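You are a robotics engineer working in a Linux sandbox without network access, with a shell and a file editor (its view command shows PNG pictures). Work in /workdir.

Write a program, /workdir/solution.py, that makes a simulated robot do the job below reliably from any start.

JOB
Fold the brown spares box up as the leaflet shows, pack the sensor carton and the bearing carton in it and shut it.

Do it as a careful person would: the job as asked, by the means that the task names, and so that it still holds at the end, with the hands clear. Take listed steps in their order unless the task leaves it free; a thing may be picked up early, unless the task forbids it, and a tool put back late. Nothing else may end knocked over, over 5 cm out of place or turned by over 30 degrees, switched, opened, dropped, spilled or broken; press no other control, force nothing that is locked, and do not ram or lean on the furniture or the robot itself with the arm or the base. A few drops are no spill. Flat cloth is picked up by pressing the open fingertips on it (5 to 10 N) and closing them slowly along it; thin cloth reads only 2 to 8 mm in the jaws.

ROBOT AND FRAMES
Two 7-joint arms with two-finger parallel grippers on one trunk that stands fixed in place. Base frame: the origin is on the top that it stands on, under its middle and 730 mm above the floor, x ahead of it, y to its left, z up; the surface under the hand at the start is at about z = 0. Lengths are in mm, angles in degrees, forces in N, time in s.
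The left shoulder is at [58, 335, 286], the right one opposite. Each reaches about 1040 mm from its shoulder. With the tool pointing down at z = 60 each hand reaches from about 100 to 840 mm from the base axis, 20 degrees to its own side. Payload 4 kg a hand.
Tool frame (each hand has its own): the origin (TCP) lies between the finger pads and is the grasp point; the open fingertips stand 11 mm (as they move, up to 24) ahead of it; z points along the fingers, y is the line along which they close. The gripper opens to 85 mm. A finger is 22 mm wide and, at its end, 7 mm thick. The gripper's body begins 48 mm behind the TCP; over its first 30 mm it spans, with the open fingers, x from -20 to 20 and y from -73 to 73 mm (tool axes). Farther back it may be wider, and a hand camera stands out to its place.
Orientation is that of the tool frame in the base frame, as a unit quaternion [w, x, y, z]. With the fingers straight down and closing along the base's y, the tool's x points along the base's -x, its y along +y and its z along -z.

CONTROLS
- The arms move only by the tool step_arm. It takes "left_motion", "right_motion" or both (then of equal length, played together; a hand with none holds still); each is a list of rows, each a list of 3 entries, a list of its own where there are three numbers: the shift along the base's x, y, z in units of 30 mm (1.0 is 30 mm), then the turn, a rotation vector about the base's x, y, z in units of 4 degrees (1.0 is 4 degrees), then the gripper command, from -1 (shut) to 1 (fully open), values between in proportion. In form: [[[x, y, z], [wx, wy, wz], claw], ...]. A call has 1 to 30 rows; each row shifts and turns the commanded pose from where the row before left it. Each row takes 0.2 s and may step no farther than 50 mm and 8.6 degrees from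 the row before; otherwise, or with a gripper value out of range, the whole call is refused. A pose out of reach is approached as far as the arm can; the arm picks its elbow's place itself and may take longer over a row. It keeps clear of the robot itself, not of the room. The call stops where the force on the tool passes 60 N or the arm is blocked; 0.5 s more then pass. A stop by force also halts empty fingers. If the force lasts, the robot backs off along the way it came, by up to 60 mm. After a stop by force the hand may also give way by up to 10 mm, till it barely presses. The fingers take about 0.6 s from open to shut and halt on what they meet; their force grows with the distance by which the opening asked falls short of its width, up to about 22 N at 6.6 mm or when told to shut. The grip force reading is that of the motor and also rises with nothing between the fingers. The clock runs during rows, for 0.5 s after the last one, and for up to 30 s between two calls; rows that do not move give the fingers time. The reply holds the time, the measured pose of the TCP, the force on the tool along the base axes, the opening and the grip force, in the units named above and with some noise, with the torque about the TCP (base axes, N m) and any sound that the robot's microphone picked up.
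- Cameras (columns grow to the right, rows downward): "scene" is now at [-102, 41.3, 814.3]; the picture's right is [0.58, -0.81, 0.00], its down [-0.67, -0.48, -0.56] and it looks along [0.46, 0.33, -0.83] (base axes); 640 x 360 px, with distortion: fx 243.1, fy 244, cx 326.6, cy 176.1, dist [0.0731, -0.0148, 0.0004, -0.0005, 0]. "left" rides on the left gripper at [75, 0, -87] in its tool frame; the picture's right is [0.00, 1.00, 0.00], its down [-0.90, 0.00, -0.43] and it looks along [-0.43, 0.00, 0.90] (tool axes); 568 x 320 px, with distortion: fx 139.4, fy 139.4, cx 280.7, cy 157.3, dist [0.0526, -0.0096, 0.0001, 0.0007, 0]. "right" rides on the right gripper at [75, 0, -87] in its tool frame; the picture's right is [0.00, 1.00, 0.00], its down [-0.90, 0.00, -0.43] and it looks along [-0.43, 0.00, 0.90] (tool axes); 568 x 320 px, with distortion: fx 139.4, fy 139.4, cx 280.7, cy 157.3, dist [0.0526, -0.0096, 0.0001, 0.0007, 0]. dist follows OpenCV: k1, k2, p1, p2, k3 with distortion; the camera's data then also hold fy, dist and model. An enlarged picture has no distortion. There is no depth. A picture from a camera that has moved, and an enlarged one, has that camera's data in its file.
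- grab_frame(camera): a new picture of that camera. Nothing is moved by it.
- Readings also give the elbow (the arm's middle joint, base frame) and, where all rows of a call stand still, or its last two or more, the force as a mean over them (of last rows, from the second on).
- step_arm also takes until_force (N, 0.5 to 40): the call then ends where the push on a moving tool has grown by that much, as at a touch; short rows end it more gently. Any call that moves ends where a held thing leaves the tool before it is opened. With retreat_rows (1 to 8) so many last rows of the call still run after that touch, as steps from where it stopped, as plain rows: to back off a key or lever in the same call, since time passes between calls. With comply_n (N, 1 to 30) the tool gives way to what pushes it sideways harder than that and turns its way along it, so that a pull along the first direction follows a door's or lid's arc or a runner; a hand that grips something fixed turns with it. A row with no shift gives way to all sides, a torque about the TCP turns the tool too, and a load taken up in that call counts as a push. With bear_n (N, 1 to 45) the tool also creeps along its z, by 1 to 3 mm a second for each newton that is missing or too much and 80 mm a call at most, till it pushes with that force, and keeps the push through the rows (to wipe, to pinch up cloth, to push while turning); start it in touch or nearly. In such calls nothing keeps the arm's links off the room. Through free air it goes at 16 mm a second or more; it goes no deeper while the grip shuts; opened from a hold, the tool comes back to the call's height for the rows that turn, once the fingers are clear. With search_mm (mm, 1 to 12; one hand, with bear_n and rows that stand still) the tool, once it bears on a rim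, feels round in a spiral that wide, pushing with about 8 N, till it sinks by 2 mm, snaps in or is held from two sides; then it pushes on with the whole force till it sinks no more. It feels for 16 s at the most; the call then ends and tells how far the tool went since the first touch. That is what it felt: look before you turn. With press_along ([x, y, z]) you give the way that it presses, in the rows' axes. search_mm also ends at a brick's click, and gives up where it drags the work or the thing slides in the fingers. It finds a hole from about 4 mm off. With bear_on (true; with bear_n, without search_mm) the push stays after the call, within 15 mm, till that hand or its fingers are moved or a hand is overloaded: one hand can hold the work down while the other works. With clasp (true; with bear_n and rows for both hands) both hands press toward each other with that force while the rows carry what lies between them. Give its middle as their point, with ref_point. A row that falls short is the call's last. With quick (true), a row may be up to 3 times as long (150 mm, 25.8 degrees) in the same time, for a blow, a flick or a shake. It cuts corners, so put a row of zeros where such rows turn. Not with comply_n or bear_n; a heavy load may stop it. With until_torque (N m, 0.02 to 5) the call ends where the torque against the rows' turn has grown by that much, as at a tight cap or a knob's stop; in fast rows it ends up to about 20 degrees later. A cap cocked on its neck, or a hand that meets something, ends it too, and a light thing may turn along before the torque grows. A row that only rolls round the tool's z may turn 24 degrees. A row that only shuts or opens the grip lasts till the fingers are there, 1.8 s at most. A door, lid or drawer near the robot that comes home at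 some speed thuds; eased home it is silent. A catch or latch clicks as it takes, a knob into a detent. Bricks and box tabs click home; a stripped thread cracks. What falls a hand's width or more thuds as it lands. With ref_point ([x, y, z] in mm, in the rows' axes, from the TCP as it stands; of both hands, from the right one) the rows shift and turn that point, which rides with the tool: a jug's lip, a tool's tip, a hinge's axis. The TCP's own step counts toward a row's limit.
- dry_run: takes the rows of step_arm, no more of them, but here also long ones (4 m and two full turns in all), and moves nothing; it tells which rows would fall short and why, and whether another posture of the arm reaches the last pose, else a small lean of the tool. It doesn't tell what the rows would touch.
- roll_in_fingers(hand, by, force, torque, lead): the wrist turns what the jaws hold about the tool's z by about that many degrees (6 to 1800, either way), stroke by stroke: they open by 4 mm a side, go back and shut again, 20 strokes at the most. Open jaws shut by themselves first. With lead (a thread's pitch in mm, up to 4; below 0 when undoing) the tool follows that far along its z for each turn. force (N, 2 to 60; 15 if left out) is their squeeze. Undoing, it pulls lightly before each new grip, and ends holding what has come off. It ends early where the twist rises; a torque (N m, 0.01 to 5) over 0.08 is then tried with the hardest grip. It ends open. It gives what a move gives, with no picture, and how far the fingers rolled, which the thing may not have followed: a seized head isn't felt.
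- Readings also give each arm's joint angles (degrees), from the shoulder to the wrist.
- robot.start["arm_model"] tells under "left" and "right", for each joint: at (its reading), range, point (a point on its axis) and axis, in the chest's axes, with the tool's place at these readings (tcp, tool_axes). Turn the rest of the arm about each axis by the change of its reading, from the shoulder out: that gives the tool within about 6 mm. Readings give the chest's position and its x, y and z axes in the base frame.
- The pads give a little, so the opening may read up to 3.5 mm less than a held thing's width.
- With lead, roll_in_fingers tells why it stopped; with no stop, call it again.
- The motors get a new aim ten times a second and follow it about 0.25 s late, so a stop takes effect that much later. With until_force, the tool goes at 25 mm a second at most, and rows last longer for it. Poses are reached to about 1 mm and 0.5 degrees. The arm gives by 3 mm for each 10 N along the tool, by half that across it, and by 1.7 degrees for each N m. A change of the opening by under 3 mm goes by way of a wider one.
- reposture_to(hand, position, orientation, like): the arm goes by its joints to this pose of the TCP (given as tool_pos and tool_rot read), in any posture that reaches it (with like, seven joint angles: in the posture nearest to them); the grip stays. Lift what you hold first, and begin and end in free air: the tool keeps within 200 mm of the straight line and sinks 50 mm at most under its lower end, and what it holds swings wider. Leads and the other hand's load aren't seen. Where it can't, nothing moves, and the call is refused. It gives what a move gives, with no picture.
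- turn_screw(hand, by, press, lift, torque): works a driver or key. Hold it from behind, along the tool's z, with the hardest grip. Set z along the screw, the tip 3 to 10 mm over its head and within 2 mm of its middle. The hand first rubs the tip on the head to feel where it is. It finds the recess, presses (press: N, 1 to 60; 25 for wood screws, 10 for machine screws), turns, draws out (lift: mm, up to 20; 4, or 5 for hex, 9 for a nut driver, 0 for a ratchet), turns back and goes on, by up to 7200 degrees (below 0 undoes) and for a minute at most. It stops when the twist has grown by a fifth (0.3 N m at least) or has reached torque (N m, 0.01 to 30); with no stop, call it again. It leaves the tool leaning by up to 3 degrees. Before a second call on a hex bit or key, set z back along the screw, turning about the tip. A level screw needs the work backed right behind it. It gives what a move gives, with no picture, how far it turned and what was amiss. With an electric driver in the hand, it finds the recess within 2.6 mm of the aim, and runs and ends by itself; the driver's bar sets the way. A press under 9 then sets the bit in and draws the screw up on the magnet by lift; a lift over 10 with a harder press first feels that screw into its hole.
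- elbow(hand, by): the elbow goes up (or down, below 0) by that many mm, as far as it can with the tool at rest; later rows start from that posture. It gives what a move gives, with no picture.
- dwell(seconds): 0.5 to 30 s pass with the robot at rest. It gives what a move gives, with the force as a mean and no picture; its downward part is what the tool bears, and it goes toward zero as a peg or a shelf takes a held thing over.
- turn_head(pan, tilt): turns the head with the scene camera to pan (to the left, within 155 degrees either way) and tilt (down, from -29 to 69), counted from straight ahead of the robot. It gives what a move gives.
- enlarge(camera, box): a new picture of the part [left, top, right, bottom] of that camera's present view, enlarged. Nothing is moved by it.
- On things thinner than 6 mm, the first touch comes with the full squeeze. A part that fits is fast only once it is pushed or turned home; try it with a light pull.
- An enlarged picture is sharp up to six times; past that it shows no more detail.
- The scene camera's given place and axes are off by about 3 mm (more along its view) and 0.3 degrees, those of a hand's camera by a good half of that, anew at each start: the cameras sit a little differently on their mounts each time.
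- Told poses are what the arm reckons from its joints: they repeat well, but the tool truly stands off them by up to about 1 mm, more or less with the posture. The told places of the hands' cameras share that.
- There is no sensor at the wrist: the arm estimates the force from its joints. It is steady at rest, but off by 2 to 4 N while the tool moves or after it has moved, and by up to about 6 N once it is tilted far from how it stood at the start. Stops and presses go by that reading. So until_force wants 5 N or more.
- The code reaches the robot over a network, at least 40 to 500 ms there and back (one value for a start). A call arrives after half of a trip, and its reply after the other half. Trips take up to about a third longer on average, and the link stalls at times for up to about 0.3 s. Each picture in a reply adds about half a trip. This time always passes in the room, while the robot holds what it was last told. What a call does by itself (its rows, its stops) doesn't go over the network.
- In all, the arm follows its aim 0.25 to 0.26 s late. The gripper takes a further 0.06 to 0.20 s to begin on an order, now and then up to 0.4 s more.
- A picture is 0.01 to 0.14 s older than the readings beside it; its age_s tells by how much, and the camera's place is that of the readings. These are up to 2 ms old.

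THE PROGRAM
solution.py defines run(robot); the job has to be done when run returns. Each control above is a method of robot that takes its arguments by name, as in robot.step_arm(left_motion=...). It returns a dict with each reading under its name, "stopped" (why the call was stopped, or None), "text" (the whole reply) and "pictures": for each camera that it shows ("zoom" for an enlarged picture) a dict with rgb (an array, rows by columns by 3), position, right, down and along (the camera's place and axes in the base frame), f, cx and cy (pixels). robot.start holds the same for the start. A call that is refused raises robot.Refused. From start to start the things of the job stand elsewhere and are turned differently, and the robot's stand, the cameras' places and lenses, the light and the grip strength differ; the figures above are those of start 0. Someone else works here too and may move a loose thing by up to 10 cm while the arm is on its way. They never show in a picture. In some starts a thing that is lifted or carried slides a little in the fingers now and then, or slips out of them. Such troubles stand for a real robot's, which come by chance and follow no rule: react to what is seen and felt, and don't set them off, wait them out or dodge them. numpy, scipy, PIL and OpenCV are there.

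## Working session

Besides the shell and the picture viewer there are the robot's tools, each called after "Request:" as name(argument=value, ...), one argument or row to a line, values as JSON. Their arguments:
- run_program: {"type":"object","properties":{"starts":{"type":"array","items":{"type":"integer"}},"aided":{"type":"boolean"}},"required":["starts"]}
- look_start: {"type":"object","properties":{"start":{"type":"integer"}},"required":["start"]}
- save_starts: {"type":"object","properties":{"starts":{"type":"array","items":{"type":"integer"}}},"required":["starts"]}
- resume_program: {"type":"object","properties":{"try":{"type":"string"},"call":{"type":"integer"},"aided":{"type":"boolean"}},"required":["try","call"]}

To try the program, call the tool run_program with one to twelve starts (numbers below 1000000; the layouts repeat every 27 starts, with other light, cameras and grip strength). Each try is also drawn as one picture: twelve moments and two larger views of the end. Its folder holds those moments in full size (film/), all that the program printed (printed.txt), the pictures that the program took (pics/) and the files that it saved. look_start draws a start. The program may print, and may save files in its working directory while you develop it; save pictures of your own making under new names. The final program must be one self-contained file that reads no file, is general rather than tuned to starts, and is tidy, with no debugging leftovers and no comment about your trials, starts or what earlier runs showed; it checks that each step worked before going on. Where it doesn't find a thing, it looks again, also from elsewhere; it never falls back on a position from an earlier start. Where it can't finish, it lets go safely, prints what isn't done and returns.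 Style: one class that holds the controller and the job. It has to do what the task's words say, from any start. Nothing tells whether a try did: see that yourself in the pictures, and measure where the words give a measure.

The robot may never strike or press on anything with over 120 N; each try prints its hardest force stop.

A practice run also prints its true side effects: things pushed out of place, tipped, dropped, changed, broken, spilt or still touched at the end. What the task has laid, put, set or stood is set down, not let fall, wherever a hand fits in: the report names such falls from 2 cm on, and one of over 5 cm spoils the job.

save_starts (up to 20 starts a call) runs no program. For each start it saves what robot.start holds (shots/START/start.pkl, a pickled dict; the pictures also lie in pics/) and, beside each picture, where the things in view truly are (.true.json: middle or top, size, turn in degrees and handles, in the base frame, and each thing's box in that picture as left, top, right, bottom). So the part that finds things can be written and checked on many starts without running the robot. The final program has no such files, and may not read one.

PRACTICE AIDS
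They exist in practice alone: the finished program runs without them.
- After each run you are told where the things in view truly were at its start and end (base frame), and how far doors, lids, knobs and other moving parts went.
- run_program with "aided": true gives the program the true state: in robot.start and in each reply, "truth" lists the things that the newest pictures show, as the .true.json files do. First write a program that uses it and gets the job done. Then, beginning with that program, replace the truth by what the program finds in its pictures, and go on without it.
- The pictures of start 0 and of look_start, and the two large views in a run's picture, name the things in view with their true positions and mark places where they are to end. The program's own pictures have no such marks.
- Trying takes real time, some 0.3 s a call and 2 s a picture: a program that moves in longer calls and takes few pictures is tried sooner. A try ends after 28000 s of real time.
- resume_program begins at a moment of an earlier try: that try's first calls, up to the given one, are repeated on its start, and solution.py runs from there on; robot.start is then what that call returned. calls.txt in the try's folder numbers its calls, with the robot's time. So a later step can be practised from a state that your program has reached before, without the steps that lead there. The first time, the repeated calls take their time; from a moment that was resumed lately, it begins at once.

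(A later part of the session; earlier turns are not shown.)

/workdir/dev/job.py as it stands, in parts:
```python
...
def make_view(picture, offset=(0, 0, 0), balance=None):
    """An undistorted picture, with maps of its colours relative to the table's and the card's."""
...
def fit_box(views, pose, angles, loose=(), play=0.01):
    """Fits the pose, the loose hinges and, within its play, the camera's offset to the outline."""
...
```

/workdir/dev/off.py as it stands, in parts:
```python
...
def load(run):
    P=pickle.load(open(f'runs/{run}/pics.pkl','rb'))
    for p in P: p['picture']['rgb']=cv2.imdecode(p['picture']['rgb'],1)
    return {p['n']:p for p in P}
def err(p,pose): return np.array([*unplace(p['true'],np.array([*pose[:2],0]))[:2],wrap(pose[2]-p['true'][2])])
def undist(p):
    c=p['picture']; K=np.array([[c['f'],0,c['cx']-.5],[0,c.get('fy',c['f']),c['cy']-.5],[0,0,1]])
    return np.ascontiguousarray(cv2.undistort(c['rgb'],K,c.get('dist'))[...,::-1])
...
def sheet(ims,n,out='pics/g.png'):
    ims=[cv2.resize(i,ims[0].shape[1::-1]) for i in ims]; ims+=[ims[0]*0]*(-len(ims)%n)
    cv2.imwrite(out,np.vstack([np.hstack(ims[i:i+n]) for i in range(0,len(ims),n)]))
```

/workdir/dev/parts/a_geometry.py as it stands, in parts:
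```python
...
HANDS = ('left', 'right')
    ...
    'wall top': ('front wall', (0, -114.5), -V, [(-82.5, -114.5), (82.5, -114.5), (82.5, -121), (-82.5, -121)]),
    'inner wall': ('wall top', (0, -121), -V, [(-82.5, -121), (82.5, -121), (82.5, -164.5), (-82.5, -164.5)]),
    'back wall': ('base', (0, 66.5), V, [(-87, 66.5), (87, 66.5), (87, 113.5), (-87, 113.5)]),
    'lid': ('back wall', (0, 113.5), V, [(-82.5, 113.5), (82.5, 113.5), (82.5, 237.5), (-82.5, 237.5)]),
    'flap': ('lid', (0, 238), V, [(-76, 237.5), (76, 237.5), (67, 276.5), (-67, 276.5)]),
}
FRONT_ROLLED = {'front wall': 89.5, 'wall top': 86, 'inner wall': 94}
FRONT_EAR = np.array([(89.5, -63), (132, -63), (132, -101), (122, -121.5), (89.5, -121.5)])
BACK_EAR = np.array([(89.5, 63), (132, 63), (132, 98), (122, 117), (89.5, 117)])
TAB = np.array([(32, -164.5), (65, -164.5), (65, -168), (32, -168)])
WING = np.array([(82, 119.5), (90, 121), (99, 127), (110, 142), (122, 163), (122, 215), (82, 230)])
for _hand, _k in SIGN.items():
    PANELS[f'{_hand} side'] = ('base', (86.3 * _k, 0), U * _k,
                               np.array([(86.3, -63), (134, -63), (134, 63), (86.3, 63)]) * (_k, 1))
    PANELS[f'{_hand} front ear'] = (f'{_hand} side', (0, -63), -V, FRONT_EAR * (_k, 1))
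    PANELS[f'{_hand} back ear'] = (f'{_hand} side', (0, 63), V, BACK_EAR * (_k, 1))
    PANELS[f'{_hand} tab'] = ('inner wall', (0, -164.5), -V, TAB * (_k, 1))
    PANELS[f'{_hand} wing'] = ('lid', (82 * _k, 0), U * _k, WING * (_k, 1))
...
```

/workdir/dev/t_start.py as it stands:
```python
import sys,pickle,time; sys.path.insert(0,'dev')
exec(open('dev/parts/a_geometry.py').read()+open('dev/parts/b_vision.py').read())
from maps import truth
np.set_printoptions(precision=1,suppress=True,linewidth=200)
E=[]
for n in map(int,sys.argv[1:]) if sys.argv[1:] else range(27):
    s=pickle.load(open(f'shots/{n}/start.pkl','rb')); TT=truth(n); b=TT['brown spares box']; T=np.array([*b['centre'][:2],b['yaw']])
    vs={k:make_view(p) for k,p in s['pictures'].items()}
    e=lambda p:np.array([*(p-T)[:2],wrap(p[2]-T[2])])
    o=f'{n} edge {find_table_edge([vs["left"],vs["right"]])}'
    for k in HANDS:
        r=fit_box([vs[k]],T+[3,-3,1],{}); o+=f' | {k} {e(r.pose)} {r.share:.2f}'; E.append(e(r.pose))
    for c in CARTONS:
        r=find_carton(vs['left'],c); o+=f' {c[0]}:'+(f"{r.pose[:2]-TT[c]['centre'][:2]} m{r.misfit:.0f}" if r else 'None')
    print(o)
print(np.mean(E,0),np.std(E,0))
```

```bash
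cd /workdir && python3 - <<'EOF'
s=open('dev/parts/a_geometry.py').read()
s=s.replace("(82.5, -164.5), (-82.5, -164.5)","(82, -165.5), (-82, -165.5)")
s=s.replace("[(89.5, -63), (132, -63), (132, -101), (122, -121.5), (89.5, -121.5)]","[(89.5, -63), (131.5, -63), (131.5, -103), (122, -123), (89.5, -123)]")
s=s.replace("[(89.5, 63), (132, 63), (132, 98), (122, 117), (89.5, 117)]","[(89.5, 63), (131.5, 63), (131.5, 98), (122, 117.5), (89.5, 117.5)]")
s=s.replace("[(32, -164.5), (65, -164.5), (65, -168), (32, -168)]","[(32, -165.5), (65, -165.5), (65, -168.5), (32, -168.5)]").replace("(0, -164.5)","(0, -165.5)")
s=s.replace("[(82, 119.5), (90, 121), (99, 127), (110, 142), (122, 163), (122, 215), (82, 230)]","[(82, 119.5), (90, 122), (99, 128), (110, 142), (121, 163), (121, 215), (82, 231)]")
s=s.replace("[(-76, 237.5), (76, 237.5), (67, 276.5), (-67, 276.5)]","[(-77.5, 237.5), (77.5, 237.5), (65.5, 276), (-65.5, 276)]")
s=s.replace("(134, -63), (134, 63)","(133.5, -63), (133.5, 63)")
open('dev/parts/a_geometry.py','w').write(s)
EOF
python3 /tmp/a.py 2>&1 | tail -7 | cut -c1-1500; python3 dev/t_start.py 2>&1 | cut -c1-150
```

```text
034_start11left 10 [-0.   1.1 -0.7 -0.1 -0.1  0.1] med abs px 0.25
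034_start11right 9 [ 1.   0.8 -1.4 -0.1 -0.1 -0. ] med abs px 0.24
034_start19left 11 [ 0.4  0.4 -1.3  0.1 -0.2  0. ] med abs px 0.24
034_start19right 9 [ 0.8 -1.   0.3 -0.1 -0.4  0.2] med abs px 0.24
034_start7left 18 [ 2.2 -2.4 -0.2  0.  -0.1 -0.2] med abs px 0.24
034_start7right 18 [ 1.4  0.5 -1.1  0.1  0.   0.1] med abs px 0.24
0,-166:0.4(48) 7,-166:0.5(98) 14,-166:0.4(104) 21,-166:0.5(101) 29,-166:1.1(87) 36,-168:0.0(101) 44,-168:0.1(90) 53,-168:0.0(93) 61,-168:-0.6(86) 71,-166:0.2(99) 78,-166:-0.0(37) 82,-162:-1.2(60) 82,-154:-0.3(110) 82,-147:0.0(121) 82,-140:0.6(118) 82,-132:0.8(108) 82,-125:1.3(76) 90,-119:-0.7(33) 94,-123:0.0(71) 102,-123:0.5(91) 110,-123:0.3(93) 118,-123:-0.0(76) 124,-120:-0.4(89) 127,-113:-0.0(104) 130,-106:-0.1(98) 132,-99:-0.0(99) 132,-91:-0.0(103) 132,-83:-0.0(110) 132,-75:-0.0(115) 132,-67:-0.0(115) 134,-60:-0.5(112) 134,-52:-0.1(111) 134,-46:-0.3(111) 134,-38:-0.0(115) 134,-32:-0.3(109) 134,-24:-0.1(107) 134,-18:-0.0(109) 134,-10:-0.0(110) 134,-4:-0.0(106) 134,4:-0.0(106) 134,11:-0.0(103) 134,17:-0.0(102) 134,24:-0.0(101) 134,32:-0.0(104) 134,38:-0.0(104) 134,46:-0.0(110) 134,52:-0.0(115) 134,60:-0.5(115) 132,66:0.0(115) 132,74:-0.0(113) 132,80:-0.0(112) 132,88:-0.0(109) 132,94:-0.0(109) 130,101:-0.1(120) 127,108:-0.0(119) 124,114:-0.4(118) 118,118:0.0(119) 110,118:0.1(122) 102,118:0.0(100) 94,118:0.0(26) 94,125:-0.4(77) 102,132:-0.1(131) 82,117:0.6(65) 107,138:-0.0(137) 86,121:-0.9(54) 112,146:-0.0(135) 116,152:0.0(135) 119,160:-0.0(131) 121,167:-0.1(103) 121,174:-0.0(103) 121,182:0.0(99) 121,189:-0.0(94) 121,196:-0.0(95) 121,204:-0.0(89) 121,211:-0.5(86) 118,216:-0.0(85) 111,219:-0.0(91) 105,222:-0.0(94) 98,224:-0.0(90) 92,227:-0.5(93) 85,230:-0.1(87) 82,234:0.1(93) 79,238:-0.6(73) 76,241:-0.1(108) 74,249:-0.6(106) 72,257:-0.1(98) 69,264:-0.1(93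) 67,272:-0.6(91) 62,27
0 edge 458.0 | left [-0.6 -0.3 -0.2] 0.81 | right [-2.3  0.9  0. ] 0.97 s:[-1.  -0.1] m9 b:None
1 edge 462.0 | left [-0.9 -4.3  0.5] 0.89 | right [ 0.5 -0.6  0.3] 0.97 s:[-2.3 -1.7] m1 b:None
2 edge 458.0 | left [ 1.3 -4.2 -0.2] 0.75 | right [-3.9 -0.5 -0.5] 0.99 s:None b:[-3.3  1.3] m12
3 edge 456.0 | left [-4.5  1.4 -0.4] 0.74 | right [-1.2 -0.5  0.1] 0.99 s:[-16.  13.] m9 b:[-3.4  4.8] m9
4 edge 508.0 | left [ 1.3 -6.4  0.3] 0.96 | right [-1.2  3.6  0.1] 1.00 s:[-26.2   2.8] m10 b:[-0.5  1.3] m13
5 edge 512.0 | left [0.8 3.1 0.2] 0.85 | right [ 1.2 -2.2 -0.1] 0.92 s:[-22.1  -3.1] m5 b:[-8.2 14.9] m11
6 edge 460.0 | left [1.9 1.  0. ] 0.63 | right [-0.6  1.3  0.1] 0.98 s:[-6.2  1.8] m4 b:[-1.5  1.1] m12
7 edge 460.0 | left [ 0.2 -3.5  0.2] 0.78 | right [-1.5 -3.2  0.8] 0.93 s:[-17.4   5.5] m12 b:[-0.6  9. ] m27
8 edge 492.0 | left [-0.1 -2.6  0. ] 0.92 | right [ 0.3 -1.1  0.1] 0.85 s:[-2.7 -2.8] m8 b:[-0.1 -2. ] m7
9 edge 460.0 | left [1.3 1.3 0.4] 0.68 | right [ 1.9 -1.5  0.4] 0.97 s:[-21.    3.9] m14 b:[-2.2  5.1] m16
10 edge 308.0 | left [ 2.3  1.2 -0.6] 1.00 | right [ 1.1 -0.1 -0.3] 0.98 s:[2.3 4.3] m5 b:[22.1  8.9] m18
11 edge 460.0 | left [-2.   5.4 -0. ] 0.97 | right [-0.6  0.1 -0.2] 0.96 s:[-1.6  3.8] m4 b:[-3.8  4.1] m6
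12 edge 462.0 | left [ 3.3 -0.3  0. ] 0.98 | right [-0.3 -2.3 -0.3] 0.96 s:[3.4 1.1] m3 b:None
13 edge 460.0 | left [ 0.7  1.9 -0.3] 0.68 | right [-0.  -0.2 -0.4] 0.97 s:[-0.8  3.4] m3 b:[2.7 0.9] m3
14 edge 460.0 | left [0.7 1.3 0.5] 0.99 | right [-1.6 -3.4  0.5] 0.94 s:[1.1 0.7] m3 b:[2.  0.4] m7
15 edge 304.0 | left [-1.5 -2.5 -0.2] 0.68 | right [ 1.5 -1.3 -0.6] 0.67 s:[-19.6  11.1] m8 b:None
16 edge 462.0 | left [ 4.8  3.  -0.2] 0.86 | right [-2.5 -4.4 -0.6] 0.72 s:[ 1.5 22.7] m24 b:[-1.4  5.8] m11
17 edge 462.0 | left [2.1 1.8 0.1] 0.82 | right [-2.3  0.3  0.1] 1.00 s:None b:[-11.8  20.6] m12
18 edge 462.0 | left [-0.1  0.3  0.3] 0.78 | right [0.5 0.9 0.7] 0.89 s:None b:[  40.9 -182.4] m9
19 edge 364.0 | left [0.6 1.  0.1] 0.99 | right [-0.8  0.6  0.4] 1.00 s:[1.  4.8] m3 b:None
20 edge 462.0 | left [-0.1 -0.3  0.1] 0.92 | right [0.5 1.1 0.1] 0.98 s:[0.2 0.2] m4 b:[ 7.2 -1.8] m8
21 edge 462.0 | left [-1.4 -0.6  0. ] 0.81 | right [ 0.7  2.  -0.2] 0.98 s:[-5.2  4.9] m11 b:None
22 edge 510.0 | left [ 2.  -5.9 -0.7] 0.67 | right [-1.8 -3.1 -0.3] 0.95 s:[-13.8   6.9] m11 b:[-14.7  -3.8] m18
23 edge 458.0 | left [-0.9 -1.5 -0.3] 0.73 | right [-1.4 -0.2 -0.5] 0.99 s:[-18.1   8.6] m9 b:[-2.9  1.3] m15
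24 edge 462.0 | left [-2.1  4.2 -0. ] 0.79 | right [ 1.4  1.6 -0.1] 0.96 s:[-9.  31.7] m10 b:[-12.6  17. ] m10
25 edge 334.0 | left [-0.9  2.4  0.3] 0.97 | right [-0.5  0.6  0.4] 0.66 s:[-1.6  1.9] m6 b:[-0.8  0.8] m10
26 edge 466.0 | left [ 3.  -0.2 -0.2] 0.88 | right [-1.8  3.6 -0. ] 0.96 s:[-17.6   4.2] m21 b:[0.2 4.6] m7
[-0.1 -0.2 -0. ] [1.7 2.5 0.3]
```

```bash
cd /workdir && cat > /tmp/b.py <<'EOF'
exec(open('dev/off.py').read())
for run in ('034_start11','034_start19'):
    P=load(run)
    for h in HANDS:
        L=[p for p in P.values() if p['camera']==h and p['stack'][-2:]==['calibrate','view']]
        vs=[make_view(p['picture']) for p in L]
        r=fit_box(vs,L[0]['true']+[2,2,.5],{},play=3); print(run,h,[p['n'] for p in L],'off',r.offset,'err',err(L[0],r.pose),round(r.share,2))
        E=[]
        for p in P.values():
            if p['camera']!=h or p['n']<L[0]['n'] or 'look' not in p['stack']: continue
            ang={**p['angles'],**p['trueangles']}; loose=[n for n,a in ang.items() if abs(a)>3 and n not in FRONT_ROLLED]
            e=[]
            for off in (np.zeros(3),r.offset):
                f=fit_box([make_view(p['picture'],off)],p['true']+[1,1,.3],ang,loose); e+=[*err(p,f.pose),f.share]
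            E.append(e)
        E=np.array(E); print('   n',len(E),'mean',E.mean(0).round(2).tolist(),'\n       sd',E.std(0).round(2).tolist(),'min share',E[:,7].min().round(2))
EOF
python3 /tmp/b.py
```

```text
Traceback (most recent call last):
  File "/tmp/b.py", line 7, in <module>
    r=fit_box(vs,L[0]['true']+[2,2,.5],{},play=3); print(run,h,[p['n'] for p in L],'off',r.offset,'err',err(L[0],r.pose),round(r.share,2))
                 ~^^^
IndexError: list index out of range
```

```bash
cd /workdir && sed -i "s/p\['stack'\]\[-2:\]==\['calibrate','view'\]/'calibrate' in p['stack'] and 'look' not in p['stack']/" /tmp/b.py && python3 /tmp/b.py
```

```text
034_start11 left [27, 29] off [-2.4  0.6 -1.8] err [1.8 1.7 0. ] 0.9
   n 26 mean [1.45, -0.55, -0.03, 0.83, 1.16, 1.77, -0.01, 0.92] 
       sd [0.37, 0.83, 0.18, 0.09, 0.4, 0.34, 0.11, 0.07] min share 0.74
034_start11 right [33, 35] off [ 0.3  1.2 -1.5] err [ 0.4 -0.1 -0. ] 0.85
   n 22 mean [0.86, 0.48, -0.04, 0.9, 0.62, 0.21, -0.01, 0.96] 
       sd [0.26, 0.96, 0.17, 0.04, 0.33, 0.23, 0.14, 0.03] min share 0.89
034_start19 left [27, 29] off [ 0.1  0.9 -1.4] err [-0.3 -1.2  0.2] 0.94
   n 4 mean [0.04, -1.69, 0.0, 0.95, -0.43, -1.33, 0.02, 0.96] 
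       sd [0.2, 0.1, 0.14, 0.01, 0.19, 0.17, 0.13, 0.02] min share 0.94
034_start19 right [33, 35] off [-0.9 -0.2  0.2] err [ 0.1 -0.7  0.4] 0.92
   n 1 mean [-0.41, -0.89, 0.31, 0.95, -0.28, -0.04, 0.32, 0.93] 
       sd [0.0, 0.0, 0.0, 0.0, 0.0, 0.0, 0.0, 0.0] min share 0.93
```

```bash
cd /workdir && cat > /tmp/a.py <<'EOF'
exec(open('dev/off.py').read())
P=load('034_start11')
L=[p for p in P.values() if 'locate' in p['stack']]
for p in L: print(p['n'],p['control'],p['picture']['rgb'].shape,round(p['picture']['f']),np.round(p['picture']['position']))
ims=[]
for p in L[:9]:
    im=undist(p); c=np.zeros((320,568,3),np.uint8); k=min(568/im.shape[1],320/im.shape[0]); im=cv2.resize(im,None,fx=k,fy=k,interpolation=cv2.INTER_AREA)[:320,:568]; c[:im.shape[0],:im.shape[1]]=im; ims.append(c)
sheet(ims,3)
EOF
python3 /tmp/a.py; cut -c1-210 runs/034_start11/log.txt | grep -v "^ *[0-9]* *[0-9]*s    fit" | tail -75
```

```text
278 grab_frame (320, 568, 3) 139 [329. 603. 346.]
280 grab_frame (320, 568, 3) 139 [232. 520. 215.]
281 enlarge (319, 568, 3) 348 [232. 520. 215.]
293 grab_frame (320, 568, 3) 139 [226. 516. 215.]
294 enlarge (319, 568, 3) 349 [226. 516. 215.]
296 grab_frame (320, 568, 3) 139 [251. 512. 215.]
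297 enlarge (319, 568, 3) 347 [251. 512. 215.]
312 grab_frame (320, 568, 3) 139 [404. 265. 215.]
313 enlarge (319, 568, 3) 346 [404. 265. 215.]
317 grab_frame (320, 568, 3) 139 [328. 602. 347.]
319 grab_frame (320, 568, 3) 139 [329. 407. 367.]
321 grab_frame (320, 568, 3) 139 [394. 530. 216.]
322 enlarge (319, 568, 3) 348 [394. 530. 216.]
337 grab_frame (320, 568, 3) 139 [357. 250. 216.]
338 enlarge (319, 568, 3) 348 [356. 250. 216.]
   3    3s    RESCUE edge 458
   3    3s best_place . . . -> [350 250  90] l:F[ 0.  -0.4  2.1] w0.0 r:F[ 0.7 -0.4  0.9] w0.0 |  @[320.2 314.4  84.7] t0
  10   15s drag . -> None l:F[-0.8 -2.6  0.6] w0.0 r:F[-1.1  0.6 -1.3] w0.0 |  @[342.8 262.   86.7] t0
  13   18s    table edge 458
  13   18s best_place . . . -> [350 250  90] l:F[-0.4  0.3  0.6] w0.0 r:F[0.  0.1 0.1] w0.0 |  @[342.8 262.   86.7] t0
  20   27s drag . -> None l:F[ 1.4 -0.9  0.3] w0.0 r:F[ 0.3 -0.3 -1.2] w0.0 |  @[347.6 252.6  88.4] t0
  23   29s    table edge 458
  23   29s best_place . . . -> [350 250  90] l:F[-0.8  0.8 -0.9] w0.0 r:F[-1.2 -0.5  0.3] w0.0 |  @[347.6 252.6  88.4] t0
  31   40s calibrate left -> None l:F[-0.2  0.6  0.2] w0.0 r:F[1.1 0.9 0.7] w0.0 |  @[347.6 252.6  88.4] t0
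  37   50s calibrate right -> None l:F[0.2 0.5 2. ] w0.0 r:F[-1.1  0.2 -1.1] w0.0 |  @[347.6 252.6  88.4] t0
  43   55s hold right -32 0 -> None l:F[-0.5  0.2  1.7] w0.0 r:F[-5.5 -7.1 26.3] w0.0 |  @[348.4 253.8  88.3] t0
  48   66s bite left . . 48 . -> 2.362907641463025 l:F[ 0.6 -0.2  1.2] w0.0 r:F[-4.9 -7.6 27.2] w0.0 | LS=13 @[348.6 253.8  88.3] t0
  55   84s sweep left . . 48 . 170 -> None l:F[-0.3  0.4  0.8] w0.0 r:F[-4.8 -6.5 27.6] w0.0 | LS=94 LFE=-43 LBE=-43 @[349.4 254.2  88.3] t0
  57   86s fold left left side . 48 . 170 . -> None l:F[-1.4  0.3 -0.6] w0.0 r:F[-5.2 -7.1 27.7] w0.0 | LS=94 LFE=-43 LBE=-43 @[349.4 254.2  88.3] t0
  64   94s hold left 32 0 -> None l:F[-2.4  0.8 28.7] w0.0 r:F[-0.8 -1.3  0.1] w0.0 | LS=94 LFE=-43 LBE=-43 @[349.  253.8  88.1] t0
  69  105s bite right . . 48 . -> 1.3626635908109819 l:F[-2.7  1.8 28. ] w0.0 r:F[-0.1  0.8  1.2] w0.0 | LS=94 LFE=-43 LBE=-43 RS=10 @[349.  254.2  88.1] t0
  76  123s sweep right . . 48 . 170 -> None l:F[-1.8  2.8 28.2] w0.0 r:F[ 0.2 -0.1 -1.4] w0.0 | LS=94 LFE=-42 LBE=-43 RS=93 RFE=-41 RBE=-41 @[349.4 254.8  88.3] t0
  78  124s fold right right side . 48 . 170 . -> None l:F[-1.5  2.3 27.5] w0.0 r:F[-0.9  0.3  0.9] w0.0 | LS=94 LFE=-42 LBE=-43 RS=93 RFE=-41 RBE=-41 @[349.4 254.8  88.3] t0
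  84  140s    RESCUE {'RFE': 84}
  84  140s fold_ear right front 8 . -> None l:F[-1.9  1.9 27.9] w0.0 r:F[-0.9  1.8  2.8] w0.0 | LS=94 LFE=-42 LBE=-43 RS=88 RFE=85 RBE=-41 @[349.4 254.6  88.1] t0
  86  145s square_side right -> None l:F[-1.9  1.7 28.3] w0.0 r:F[-0.4  1.2 -0.2] w0.0 | LS=94 LFE=-42 LBE=-42 RS=92 RFE=85 RBE=-41 @[349.4 254.4  88.1] t0
  93  151s hold right -32 0 -> None l:F[ 0.4  0.4 -0.4] w0.0 r:F[-5.7 -6.  26.2] w0.0 | LS=94 LFE=-42 LBE=-42 RS=92 RFE=85 RBE=-41 @[350.  255.8  88.1] t0
  99  167s    RESCUE {'LFE': 84}
  99  167s fold_ear left front 8 . -> None l:F[ 0.8 -0.2  0.6] w0.0 r:F[-5.2 -7.1 27.3] w0.0 | LS=89 LFE=78 LBE=-42 RS=92 RFE=85 RBE=-41 @[350.6 256.8  88.3] t0
 101  171s square_side left -> None l:F[ 0.6 -0.7  0.4] w0.0 r:F[-4.9 -5.9 26.4] w0.0 | LS=92 LFE=78 LBE=-42 RS=92 RFE=85 RBE=-41 @[350.8 257.2  88.1] t0
 108  180s hold right -10 30 . 90 -> None l:F[-0.8  1.2  1.7] w0.0 r:F[-2.2 -8.3 25.8] w0.0 | LS=92 LFE=78 LBE=-42 RS=92 RFE=85 RBE=-41 @[351.2 258.8  88.1] t0
 120  200s    >> ['stopped in row 3 (left hand): the held thing left the tool; the commanded pose is now the measured one']
 121  202s roll_front -> None l:F[-11.7  -1.6  14.8] w18.7 r:F[-1.2 -6.  27.4] w0.0 | FW=89 WT=97 IW=62 LS=91 LFE=90 LBE=-42 RS=91 RFE=90 RBE=-41 @[351.6 261.2  87.9] t0
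 134  216s lock_front -> False l:F[0.1 0.2 0.1] w25.3 r:F[ 2.  -1.2 28. ] w0.0 | FW=90 WT=70 IW=108 LS=91 LFE=90 LBE=-42 RS=91 RFE=90 RBE=-41 @[356.6 262.6  87.8] t0
 144  231s    >> ['heard: click, click']
 145  231s lock_front -> True l:F[ 1.6 -1.4 -1.7] w0.0 r:F[ 1.5 -3.  26.4] w0.0 | FW=89 WT=84 IW=95 LS=91 LFE=90 LBE=-42 RS=91 RFE=90 RBE=-41 @[355.2 263.4  88. ] t0
 147  233s best_place . . . -> [398 245  92] l:F[1.2 0.5 1.1] w0.0 r:F[ 1.7 -2.6 27.4] w0.0 | FW=89 WT=84 IW=95 LS=91 LFE=90 LBE=-42 RS=91 RFE=90 RBE=-41 @[355.2 263.4  88. ] t0
 154  243s pinch -> True l:F[ 0.7 -0.6 -0.3] w9.7 r:F[-0.9  0.7 -0.3] w0.0 | FW=90 WT=84 IW=96 LS=91 LFE=90 LBE=-42 RS=91 RFE=90 RBE=-41 @[357.  262.2  88.1] t0
 157  245s slide_to . -> None l:F[-0.6  1.5  1. ] w9.7 r:F[-1.4  0.5  0.9] w0.0 | FW=90 WT=84 IW=96 LS=91 LFE=90 LBE=-42 RS=91 RFE=90 RBE=-41 @[398.  248.   91.9] t0
 165  253s hold left 25 -10 -> None l:F[-3.4  0.6 29.4] w0.0 r:F[0.1 0.  0.6] w0.0 | FW=89 WT=84 IW=95 LS=91 LFE=90 LBE=-42 RS=91 RFE=90 RBE=-41 @[398.4 247.8  91.7] t0
 171  269s    RESCUE {'RBE': 84}
 171  269s fold_ear right back 14 . -> None l:F[-4.2  1.4 27.1] w0.0 r:F[-1.   0.6  0.1] w0.0 | FW=89 WT=84 IW=95 LS=91 LFE=90 LBE=-42 RS=91 RFE=90 RBE=82 @[398.6 247.8  91.7] t0
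 178  276s hold right -25 -10 -> None l:F[0.4 2.1 1.8] w0.0 r:F[-6.4 -6.9 25.7] w0.0 | FW=89 WT=84 IW=95 LS=91 LFE=90 LBE=-42 RS=91 RFE=90 RBE=82 @[399.4 249.4  91.9] t0
 184  291s    RESCUE {'LBE': 84}
 184  291s fold_ear left back 14 . -> None l:F[-0.1 -1.5  0.2] w0.0 r:F[-6.9 -6.6 27.8] w0.0 | FW=89 WT=84 IW=95 LS=91 LFE=90 LBE=86 RS=91 RFE=90 RBE=82 @[400.2 250.8  91.9] t0
 191  298s hold right -35 150 -> None l:F[1.7 0.  0.1] w0.0 r:F[ -4.  -10.   27.1] w0.0 | FW=89 WT=84 IW=95 LS=91 LFE=90 LBE=86 RS=91 RFE=90 RBE=82 @[400.6 251.2  91.7] t0
 196  310s bite left . . 40 . -> 1.5604554586320063 l:F[ 1.2 -1.9  1.4] w0.0 r:F[-2.2 -8.9 27.9] w0.0 | FW=89 WT=84 IW=95 LS=91 LFE=90 LBE=86 LW=15 RS=91 RFE=90 RBE=82 @[401.2 251.8  92.1] t0
 203  328s sweep left . . 40 . 177 -> None l:F[ 1.1 -2.2  0.6] w0.0 r:F[-2.6 -8.7 26.7] w0.0 | FW=89 WT=84 IW=95 LS=91 LFE=90 LBE=86 LW=102 RS=91 RFE=90 RBE=81 @[401.4 252.7  92.3] t0
 205  331s fold left left wing . 40 . 177 . -> None l:F[0.5 0.7 0.7] w0.0 r:F[-2.9 -9.1 26.8] w0.0 | FW=89 WT=84 IW=95 LS=91 LFE=90 LBE=86 LW=102 RS=91 RFE=90 RBE=81 @[401.4 252.7  92.3] t0
 212  339s hold left 25 135 . -> None l:F[ 2.6 -4.2 27.4] w0.0 r:F[-0.9 -0.9  0. ] w0.0 | FW=89 WT=84 IW=95 LS=91 LFE=90 LBE=86 LW=102 RS=91 RFE=90 RBE=81 @[401.4 252.4  92.2] t0
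 217  350s bite right . . 40 . -> 1.6703471780589751 l:F[ 0.8  0.  28.3] w0.0 r:F[-0.1  0.6  1.4] w0.0 | FW=89 WT=84 IW=95 LS=91 LFE=90 LBE=86 LW=102 RS=91 RFE=90 RBE=81 RW=10 @[401.  252.4  92. ] t0
 224  368s sweep right . . 40 . 177 -> None l:F[ 0.5 -0.3 27.8] w0.0 r:F[-0.3  2.6 -1. ] w0.0 | FW=89 WT=84 IW=95 LS=91 LFE=90 LBE=86 LW=102 RS=91 RFE=90 RBE=81 RW=101 @[401.  252.4  92. ] t0
 226  371s fold right right wing . 40 . 177 . -> None l:F[ 1.1 -0.4 28. ] w0.0 r:F[-0.2  1.   0.6] w0.0 | FW=89 WT=84 IW=95 LS=91 LFE=90 LBE=86 LW=102 RS=91 RFE=90 RBE=81 RW=101 @[401.  252.4  92. ] t0
 233  377s hold left -25 140 . -> None l:F[ 0.6  0.2 28.5] w0.0 r:F[-0.3  0.2  0. ] w0.0 | FW=89 WT=84 IW=95 LS=91 LFE=90 LBE=86 LW=102 RS=91 RFE=90 RBE=81 RW=101 @[400.8 252.4  92. ] t0
 238  390s bite right . . 39 . -> 0.34450276982789774 l:F[ 1.7  0.7 28.4] w0.0 r:F[ 0.2  0.6 -0.2] w0.0 | FW=89 WT=84 IW=95 FLA=9 LS=91 LFE=90 LBE=86 LW=102 RS=91 RFE=90 RBE=81 RW=101 @[401.2 252.6  92. ] t0
 244  405s sweep right . . 39 . 115 -> None l:F[ 1.7  0.7 28.6] w0.0 r:F[ 0.4  1.1 -0.9] w0.0 | FW=89 WT=84 IW=95 FLA=61 LS=91 LFE=90 LBE=86 LW=102 RS=91 RFE=90 RBE=81 RW=101 @[401.2 252.6  92. ] t0
 246  409s fold right flap . 39 . 115 . -> None l:F[ 2.1  0.3 28.4] w0.0 r:F[-0.6  0.7  0.1] w0.0 | FW=89 WT=84 IW=95 FLA=61 LS=91 LFE=90 LBE=86 LW=101 RS=91 RFE=90 RBE=81 RW=101 @[401.2 252.6  92. ] t0
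 246  409s best_place . . . -> [383 255 105] l:F[ 2.1  0.3 28.4] w0.0 r:F[-0.6  0.7  0.1] w0.0 | FW=89 WT=84 IW=95 FLA=61 LS=91 LFE=90 LBE=86 LW=101 RS=91 RFE=90 RBE=81 RW=101 @[401.2 252.6  92. ] t0
 253  418s pinch -> True l:F[2.3 0.6 2.2] w9.7 r:F[0.3 0.4 0.3] w0.0 | FW=90 WT=84 IW=96 FLA=61 LS=91 LFE=90 LBE=86 LW=101 RS=91 RFE=90 RBE=81 RW=101 @[404.6 253.4  91.9] t0
 256  420s slide_to . -> None l:F[0.7 1.5 0.6] w9.7 r:F[-1.2  0.3 -0.3] w0.0 | FW=90 WT=84 IW=96 FLA=61 LS=91 LFE=90 LBE=86 LW=101 RS=91 RFE=90 RBE=81 RW=101 @[382.  257.6 105.3] t0
 263  438s lift_lid -> None l:F[-0.1  0.2  0.1] w9.7 r:F[-0.1 -0.4  0.1] w29.9 | FW=90 WT=84 IW=96 BW=16 LID=-2 FLA=61 LS=91 LFE=90 LBE=86 LW=101 RS=89 RFE=90 RBE=82 RW=97 @[382.4 257.6 105.1] t0
 272  470s    RESCUE {'BW': 45}
 274  473s raise_back_wall -> None l:F[-0.3 -1.3 -2.1] w30.4 r:F[0.1 0.8 0.4] w0.0 | FW=89 WT=84 IW=96 BW=45 LID=3 FLA=61 LS=91 LFE=90 LBE=87 LW=101 RS=89 RFE=90 RBE=86 RW=97 @[382.4 257.6 105.1] t0
 281  480s    carton sensor carton err [-1.8 -4.1] 0.2 true [229.0, 518.0, 10.0] 0 in box [291.4  80.3  10. ]
 289  493s pick sensor carton . -> False l:F[ 0.9  0.2 -1.1] w85.1 r:F[0.3 0.8 1.4] w0.0 | FW=89 WT=84 IW=96 BW=45 LID=3 FLA=61 LS=91 LFE=90 LBE=87 LW=101 RS=89 RFE=90 RBE=86 RW=97 @[382.4 257.6 105.1] t0
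 297  504s    carton sensor carton err [-2.5 -3.9] -0.4 true [254.0, 515.0, 10.0] 0 in box [282.   56.9  10. ]
 302  512s pick sensor carton . -> True l:F[ 1.2  0.7 -0.8] w70.4 r:F[0.2 0.5 0.6] w0.0 | FW=89 WT=84 IW=96 BW=45 LID=3 FLA=61 LS=91 LFE=90 LBE=87 LW=101 RS=89 RFE=90 RBE=86 RW=97 @[382.4 257.6 105.1] t0
 306  522s    >> ["stopped in row 10 (left hand): the force on the tool changed by as much as was asked; the commanded pose now lies on the row's line, as far along as the tool got"]
 308  525s put sensor carton -> None l:F[ 1.6 -1.1 -1.3] w84.5 r:F[-1.4  1.1  0.1] w0.0 | FW=89 WT=84 IW=96 BW=45 LID=3 FLA=61 LS=91 LFE=90 LBE=87 LW=101 RS=89 RFE=90 RBE=86 RW=97 @[382.6 257.6 105.1] t0
 313  533s    carton sensor carton err [-6.1 -1.1] -0.1 true [407.0, 262.0, 13.0] 0 in box [ -2.1 -24.7  13. ]
 322  546s    carton bearing carton err [-2.9 -3.8] -0.3 true [396.0, 543.0, 10.0] 0 in box [272.  -87.3  10. ]
 327  554s pick bearing carton . -> True l:F[ 2.1 -0.3  0.4] w49.9 r:F[0.1 0.9 1.1] w0.0 | FW=89 WT=84 IW=96 BW=45 LID=3 FLA=61 LS=91 LFE=90 LBE=87 LW=101 RS=89 RFE=90 RBE=86 RW=97 @[382.6 257.6 105.1] t0
 331  564s    >> ["stopped in row 11 (left hand): the force on the tool changed by as much as was asked; the commanded pose now lies on the row's line, as far along as the tool got"]
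 333  567s put bearing carton -> None l:F[ 1.2 -0.6 -1. ] w62.0 r:F[-0.2  0.7 -0.1] w0.0 | FW=89 WT=84 IW=96 BW=45 LID=3 FLA=61 LS=91 LFE=90 LBE=87 LW=101 RS=89 RFE=90 RBE=86 RW=97 @[382.6 257.6 105.1] t0
 338  575s    carton bearing carton err [-5.8 -0.9] 0.1 true [363.0, 250.0, 13.0] 0 in box [-2.2 20.9 13. ]
 352  610s lower_lid -> None l:F[ 1.3 -0.2  1.2] w85.1 r:F[0.5 1.4 1.2] w85.1 | FW=89 WT=84 IW=96 BW=90 LID=62 FLA=61 LS=91 LFE=90 LBE=90 LW=101 RS=89 RFE=90 RBE=90 RW=97 @[382.4 257.6 105.1] t0
 363  637s tuck_flap -> None l:F[ 1.9  1.2 -1.3] w85.1 r:F[ 0.8  1.3 -1.4] w85.1 | FW=89 WT=84 IW=96 BW=87 LID=93 FLA=87 LS=91 LFE=90 LBE=89 LW=101 RS=89 RFE=90 RBE=89 RW=97 @[389.2 258.6 105.1] t0
 366  642s    RESCUE {'FLA': 90, 'RW': 90, 'LID': 92, 'BW': 89, 'LW': 90}
 368  646s shut -> None l:F[1.7 0.9 0.5] w0.0 r:F[-1.   1.3 -1. ] w0.0 | FW=89 WT=84 IW=96 BW=87 LID=93 FLA=87 LS=91 LFE=90 LBE=89 LW=101 RS=89 RFE=90 RBE=89 RW=97 @[389.2 258.6 105.1] t0
 368  646s offsets {'left': array([ 1. ,  3.8, -1.1]), 'right': array([ 0.1,  1.1, -2.5]), 'scene': array([0., 0., 0.])}
```

View /workdir/pics/g.png

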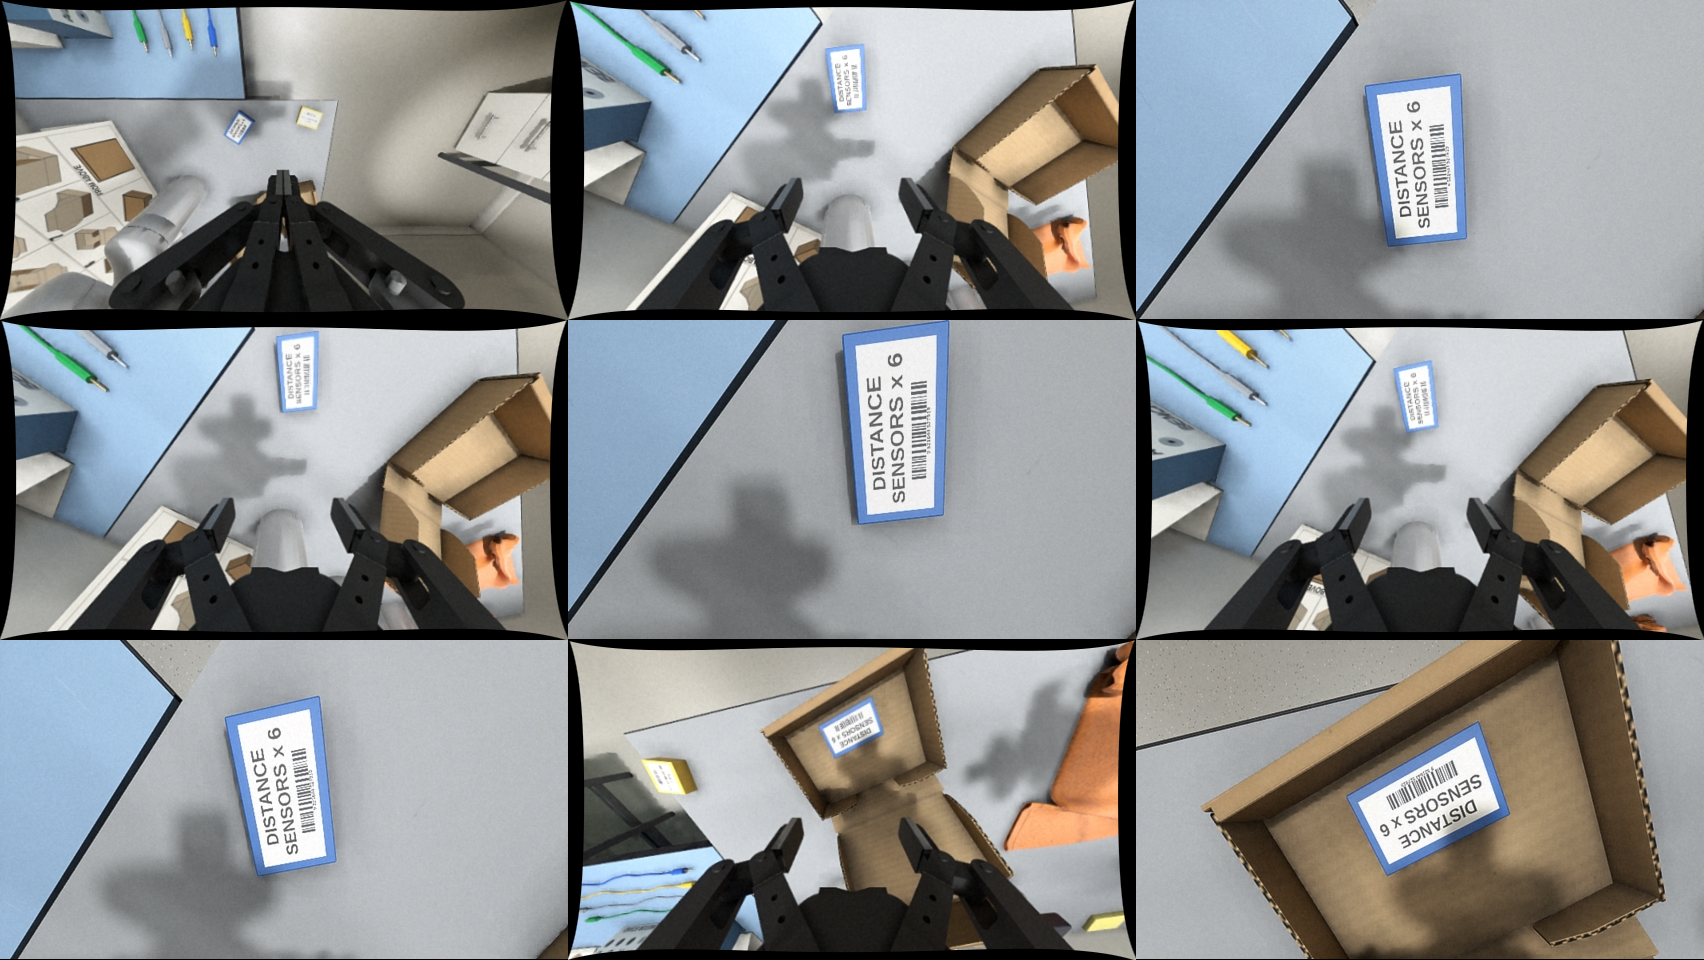

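```bash
cd /workdir && cat runs/0*/log.txt runs/0*/printed.txt 2>/dev/null | grep -o "stopped[^]]*" | sed 's/[0-9.]\+/N/g' | cut -c1-220 | sort | uniq -c | sort -rn | head -20; grep -h ">>" runs/034*/log.txt | sed 's/.*>>//; s/[0-9.]\+/N/g' | sort | uniq -c | sort -rn | head
```

```text
     10 stopped in row N (left hand): the force on the tool passed its limit at N N (the readings are from after the stop); the commanded pose is now the measured one'
      5 stopped in row N (left hand): the arm was blocked; the commanded pose is now the measured one
      3 stopped in row N (left hand): the force on the tool changed by as much as was asked; the commanded pose now lies on the row's line, as far along as the tool got"
      2 stopped', 'text', 'time_s', 'left_tool_pos', 'left_tool_rot', 'left_force', 'left_ft_torque', 'left_gripper_width', 'left_grip_force', 'left_joint angles', 'left_elbow', 'right_tool_pos', 'right_tool_rot', 'right_force',
      2 stopped in row N (left hand): the held thing left the tool; the commanded pose is now the measured one
      1 stopped stopped in row N (right hand): the force on the tool changed by as much as was asked; the commanded pose now lies on the row's line, as far along as the tool got
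      1 stopped stopped in row N (left hand): the force on the tool changed by as much as was asked; the commanded pose now lies on the row's line, as far along as the tool got
      1 stopped in row N (right hand): the held thing left the tool; the commanded pose is now the measured one
      1 stopped in row N (right hand): the force on the tool passed its limit at N N (the readings are from after the
      1 stopped in row N (right hand): the force on the tool changed by as much as was asked; the commanded pose now lies on the row's line, as far along as the tool got"
      1 stopped in row N (right hand): the arm was blocked (upper arm on some
      1 stopped in row N (left hand): the held thing left the tool; the commanded pose is now the measured one'
      1 stopped in row N (left hand): the force on the tool changed by as much
     10  ['stopped in row N (left hand): the force on the tool passed its limit at N N (the readings are from after the stop); the commanded pose is now the measured one']
      2  ["stopped in row N (left hand): the force on the tool changed by as much as was asked; the commanded pose now lies on the row's line, as far along as the tool got"]
      1  ['stopped in row N (left hand): the held thing left the tool; the commanded pose is now the measured one']
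      1  ['heard: click, click']
```

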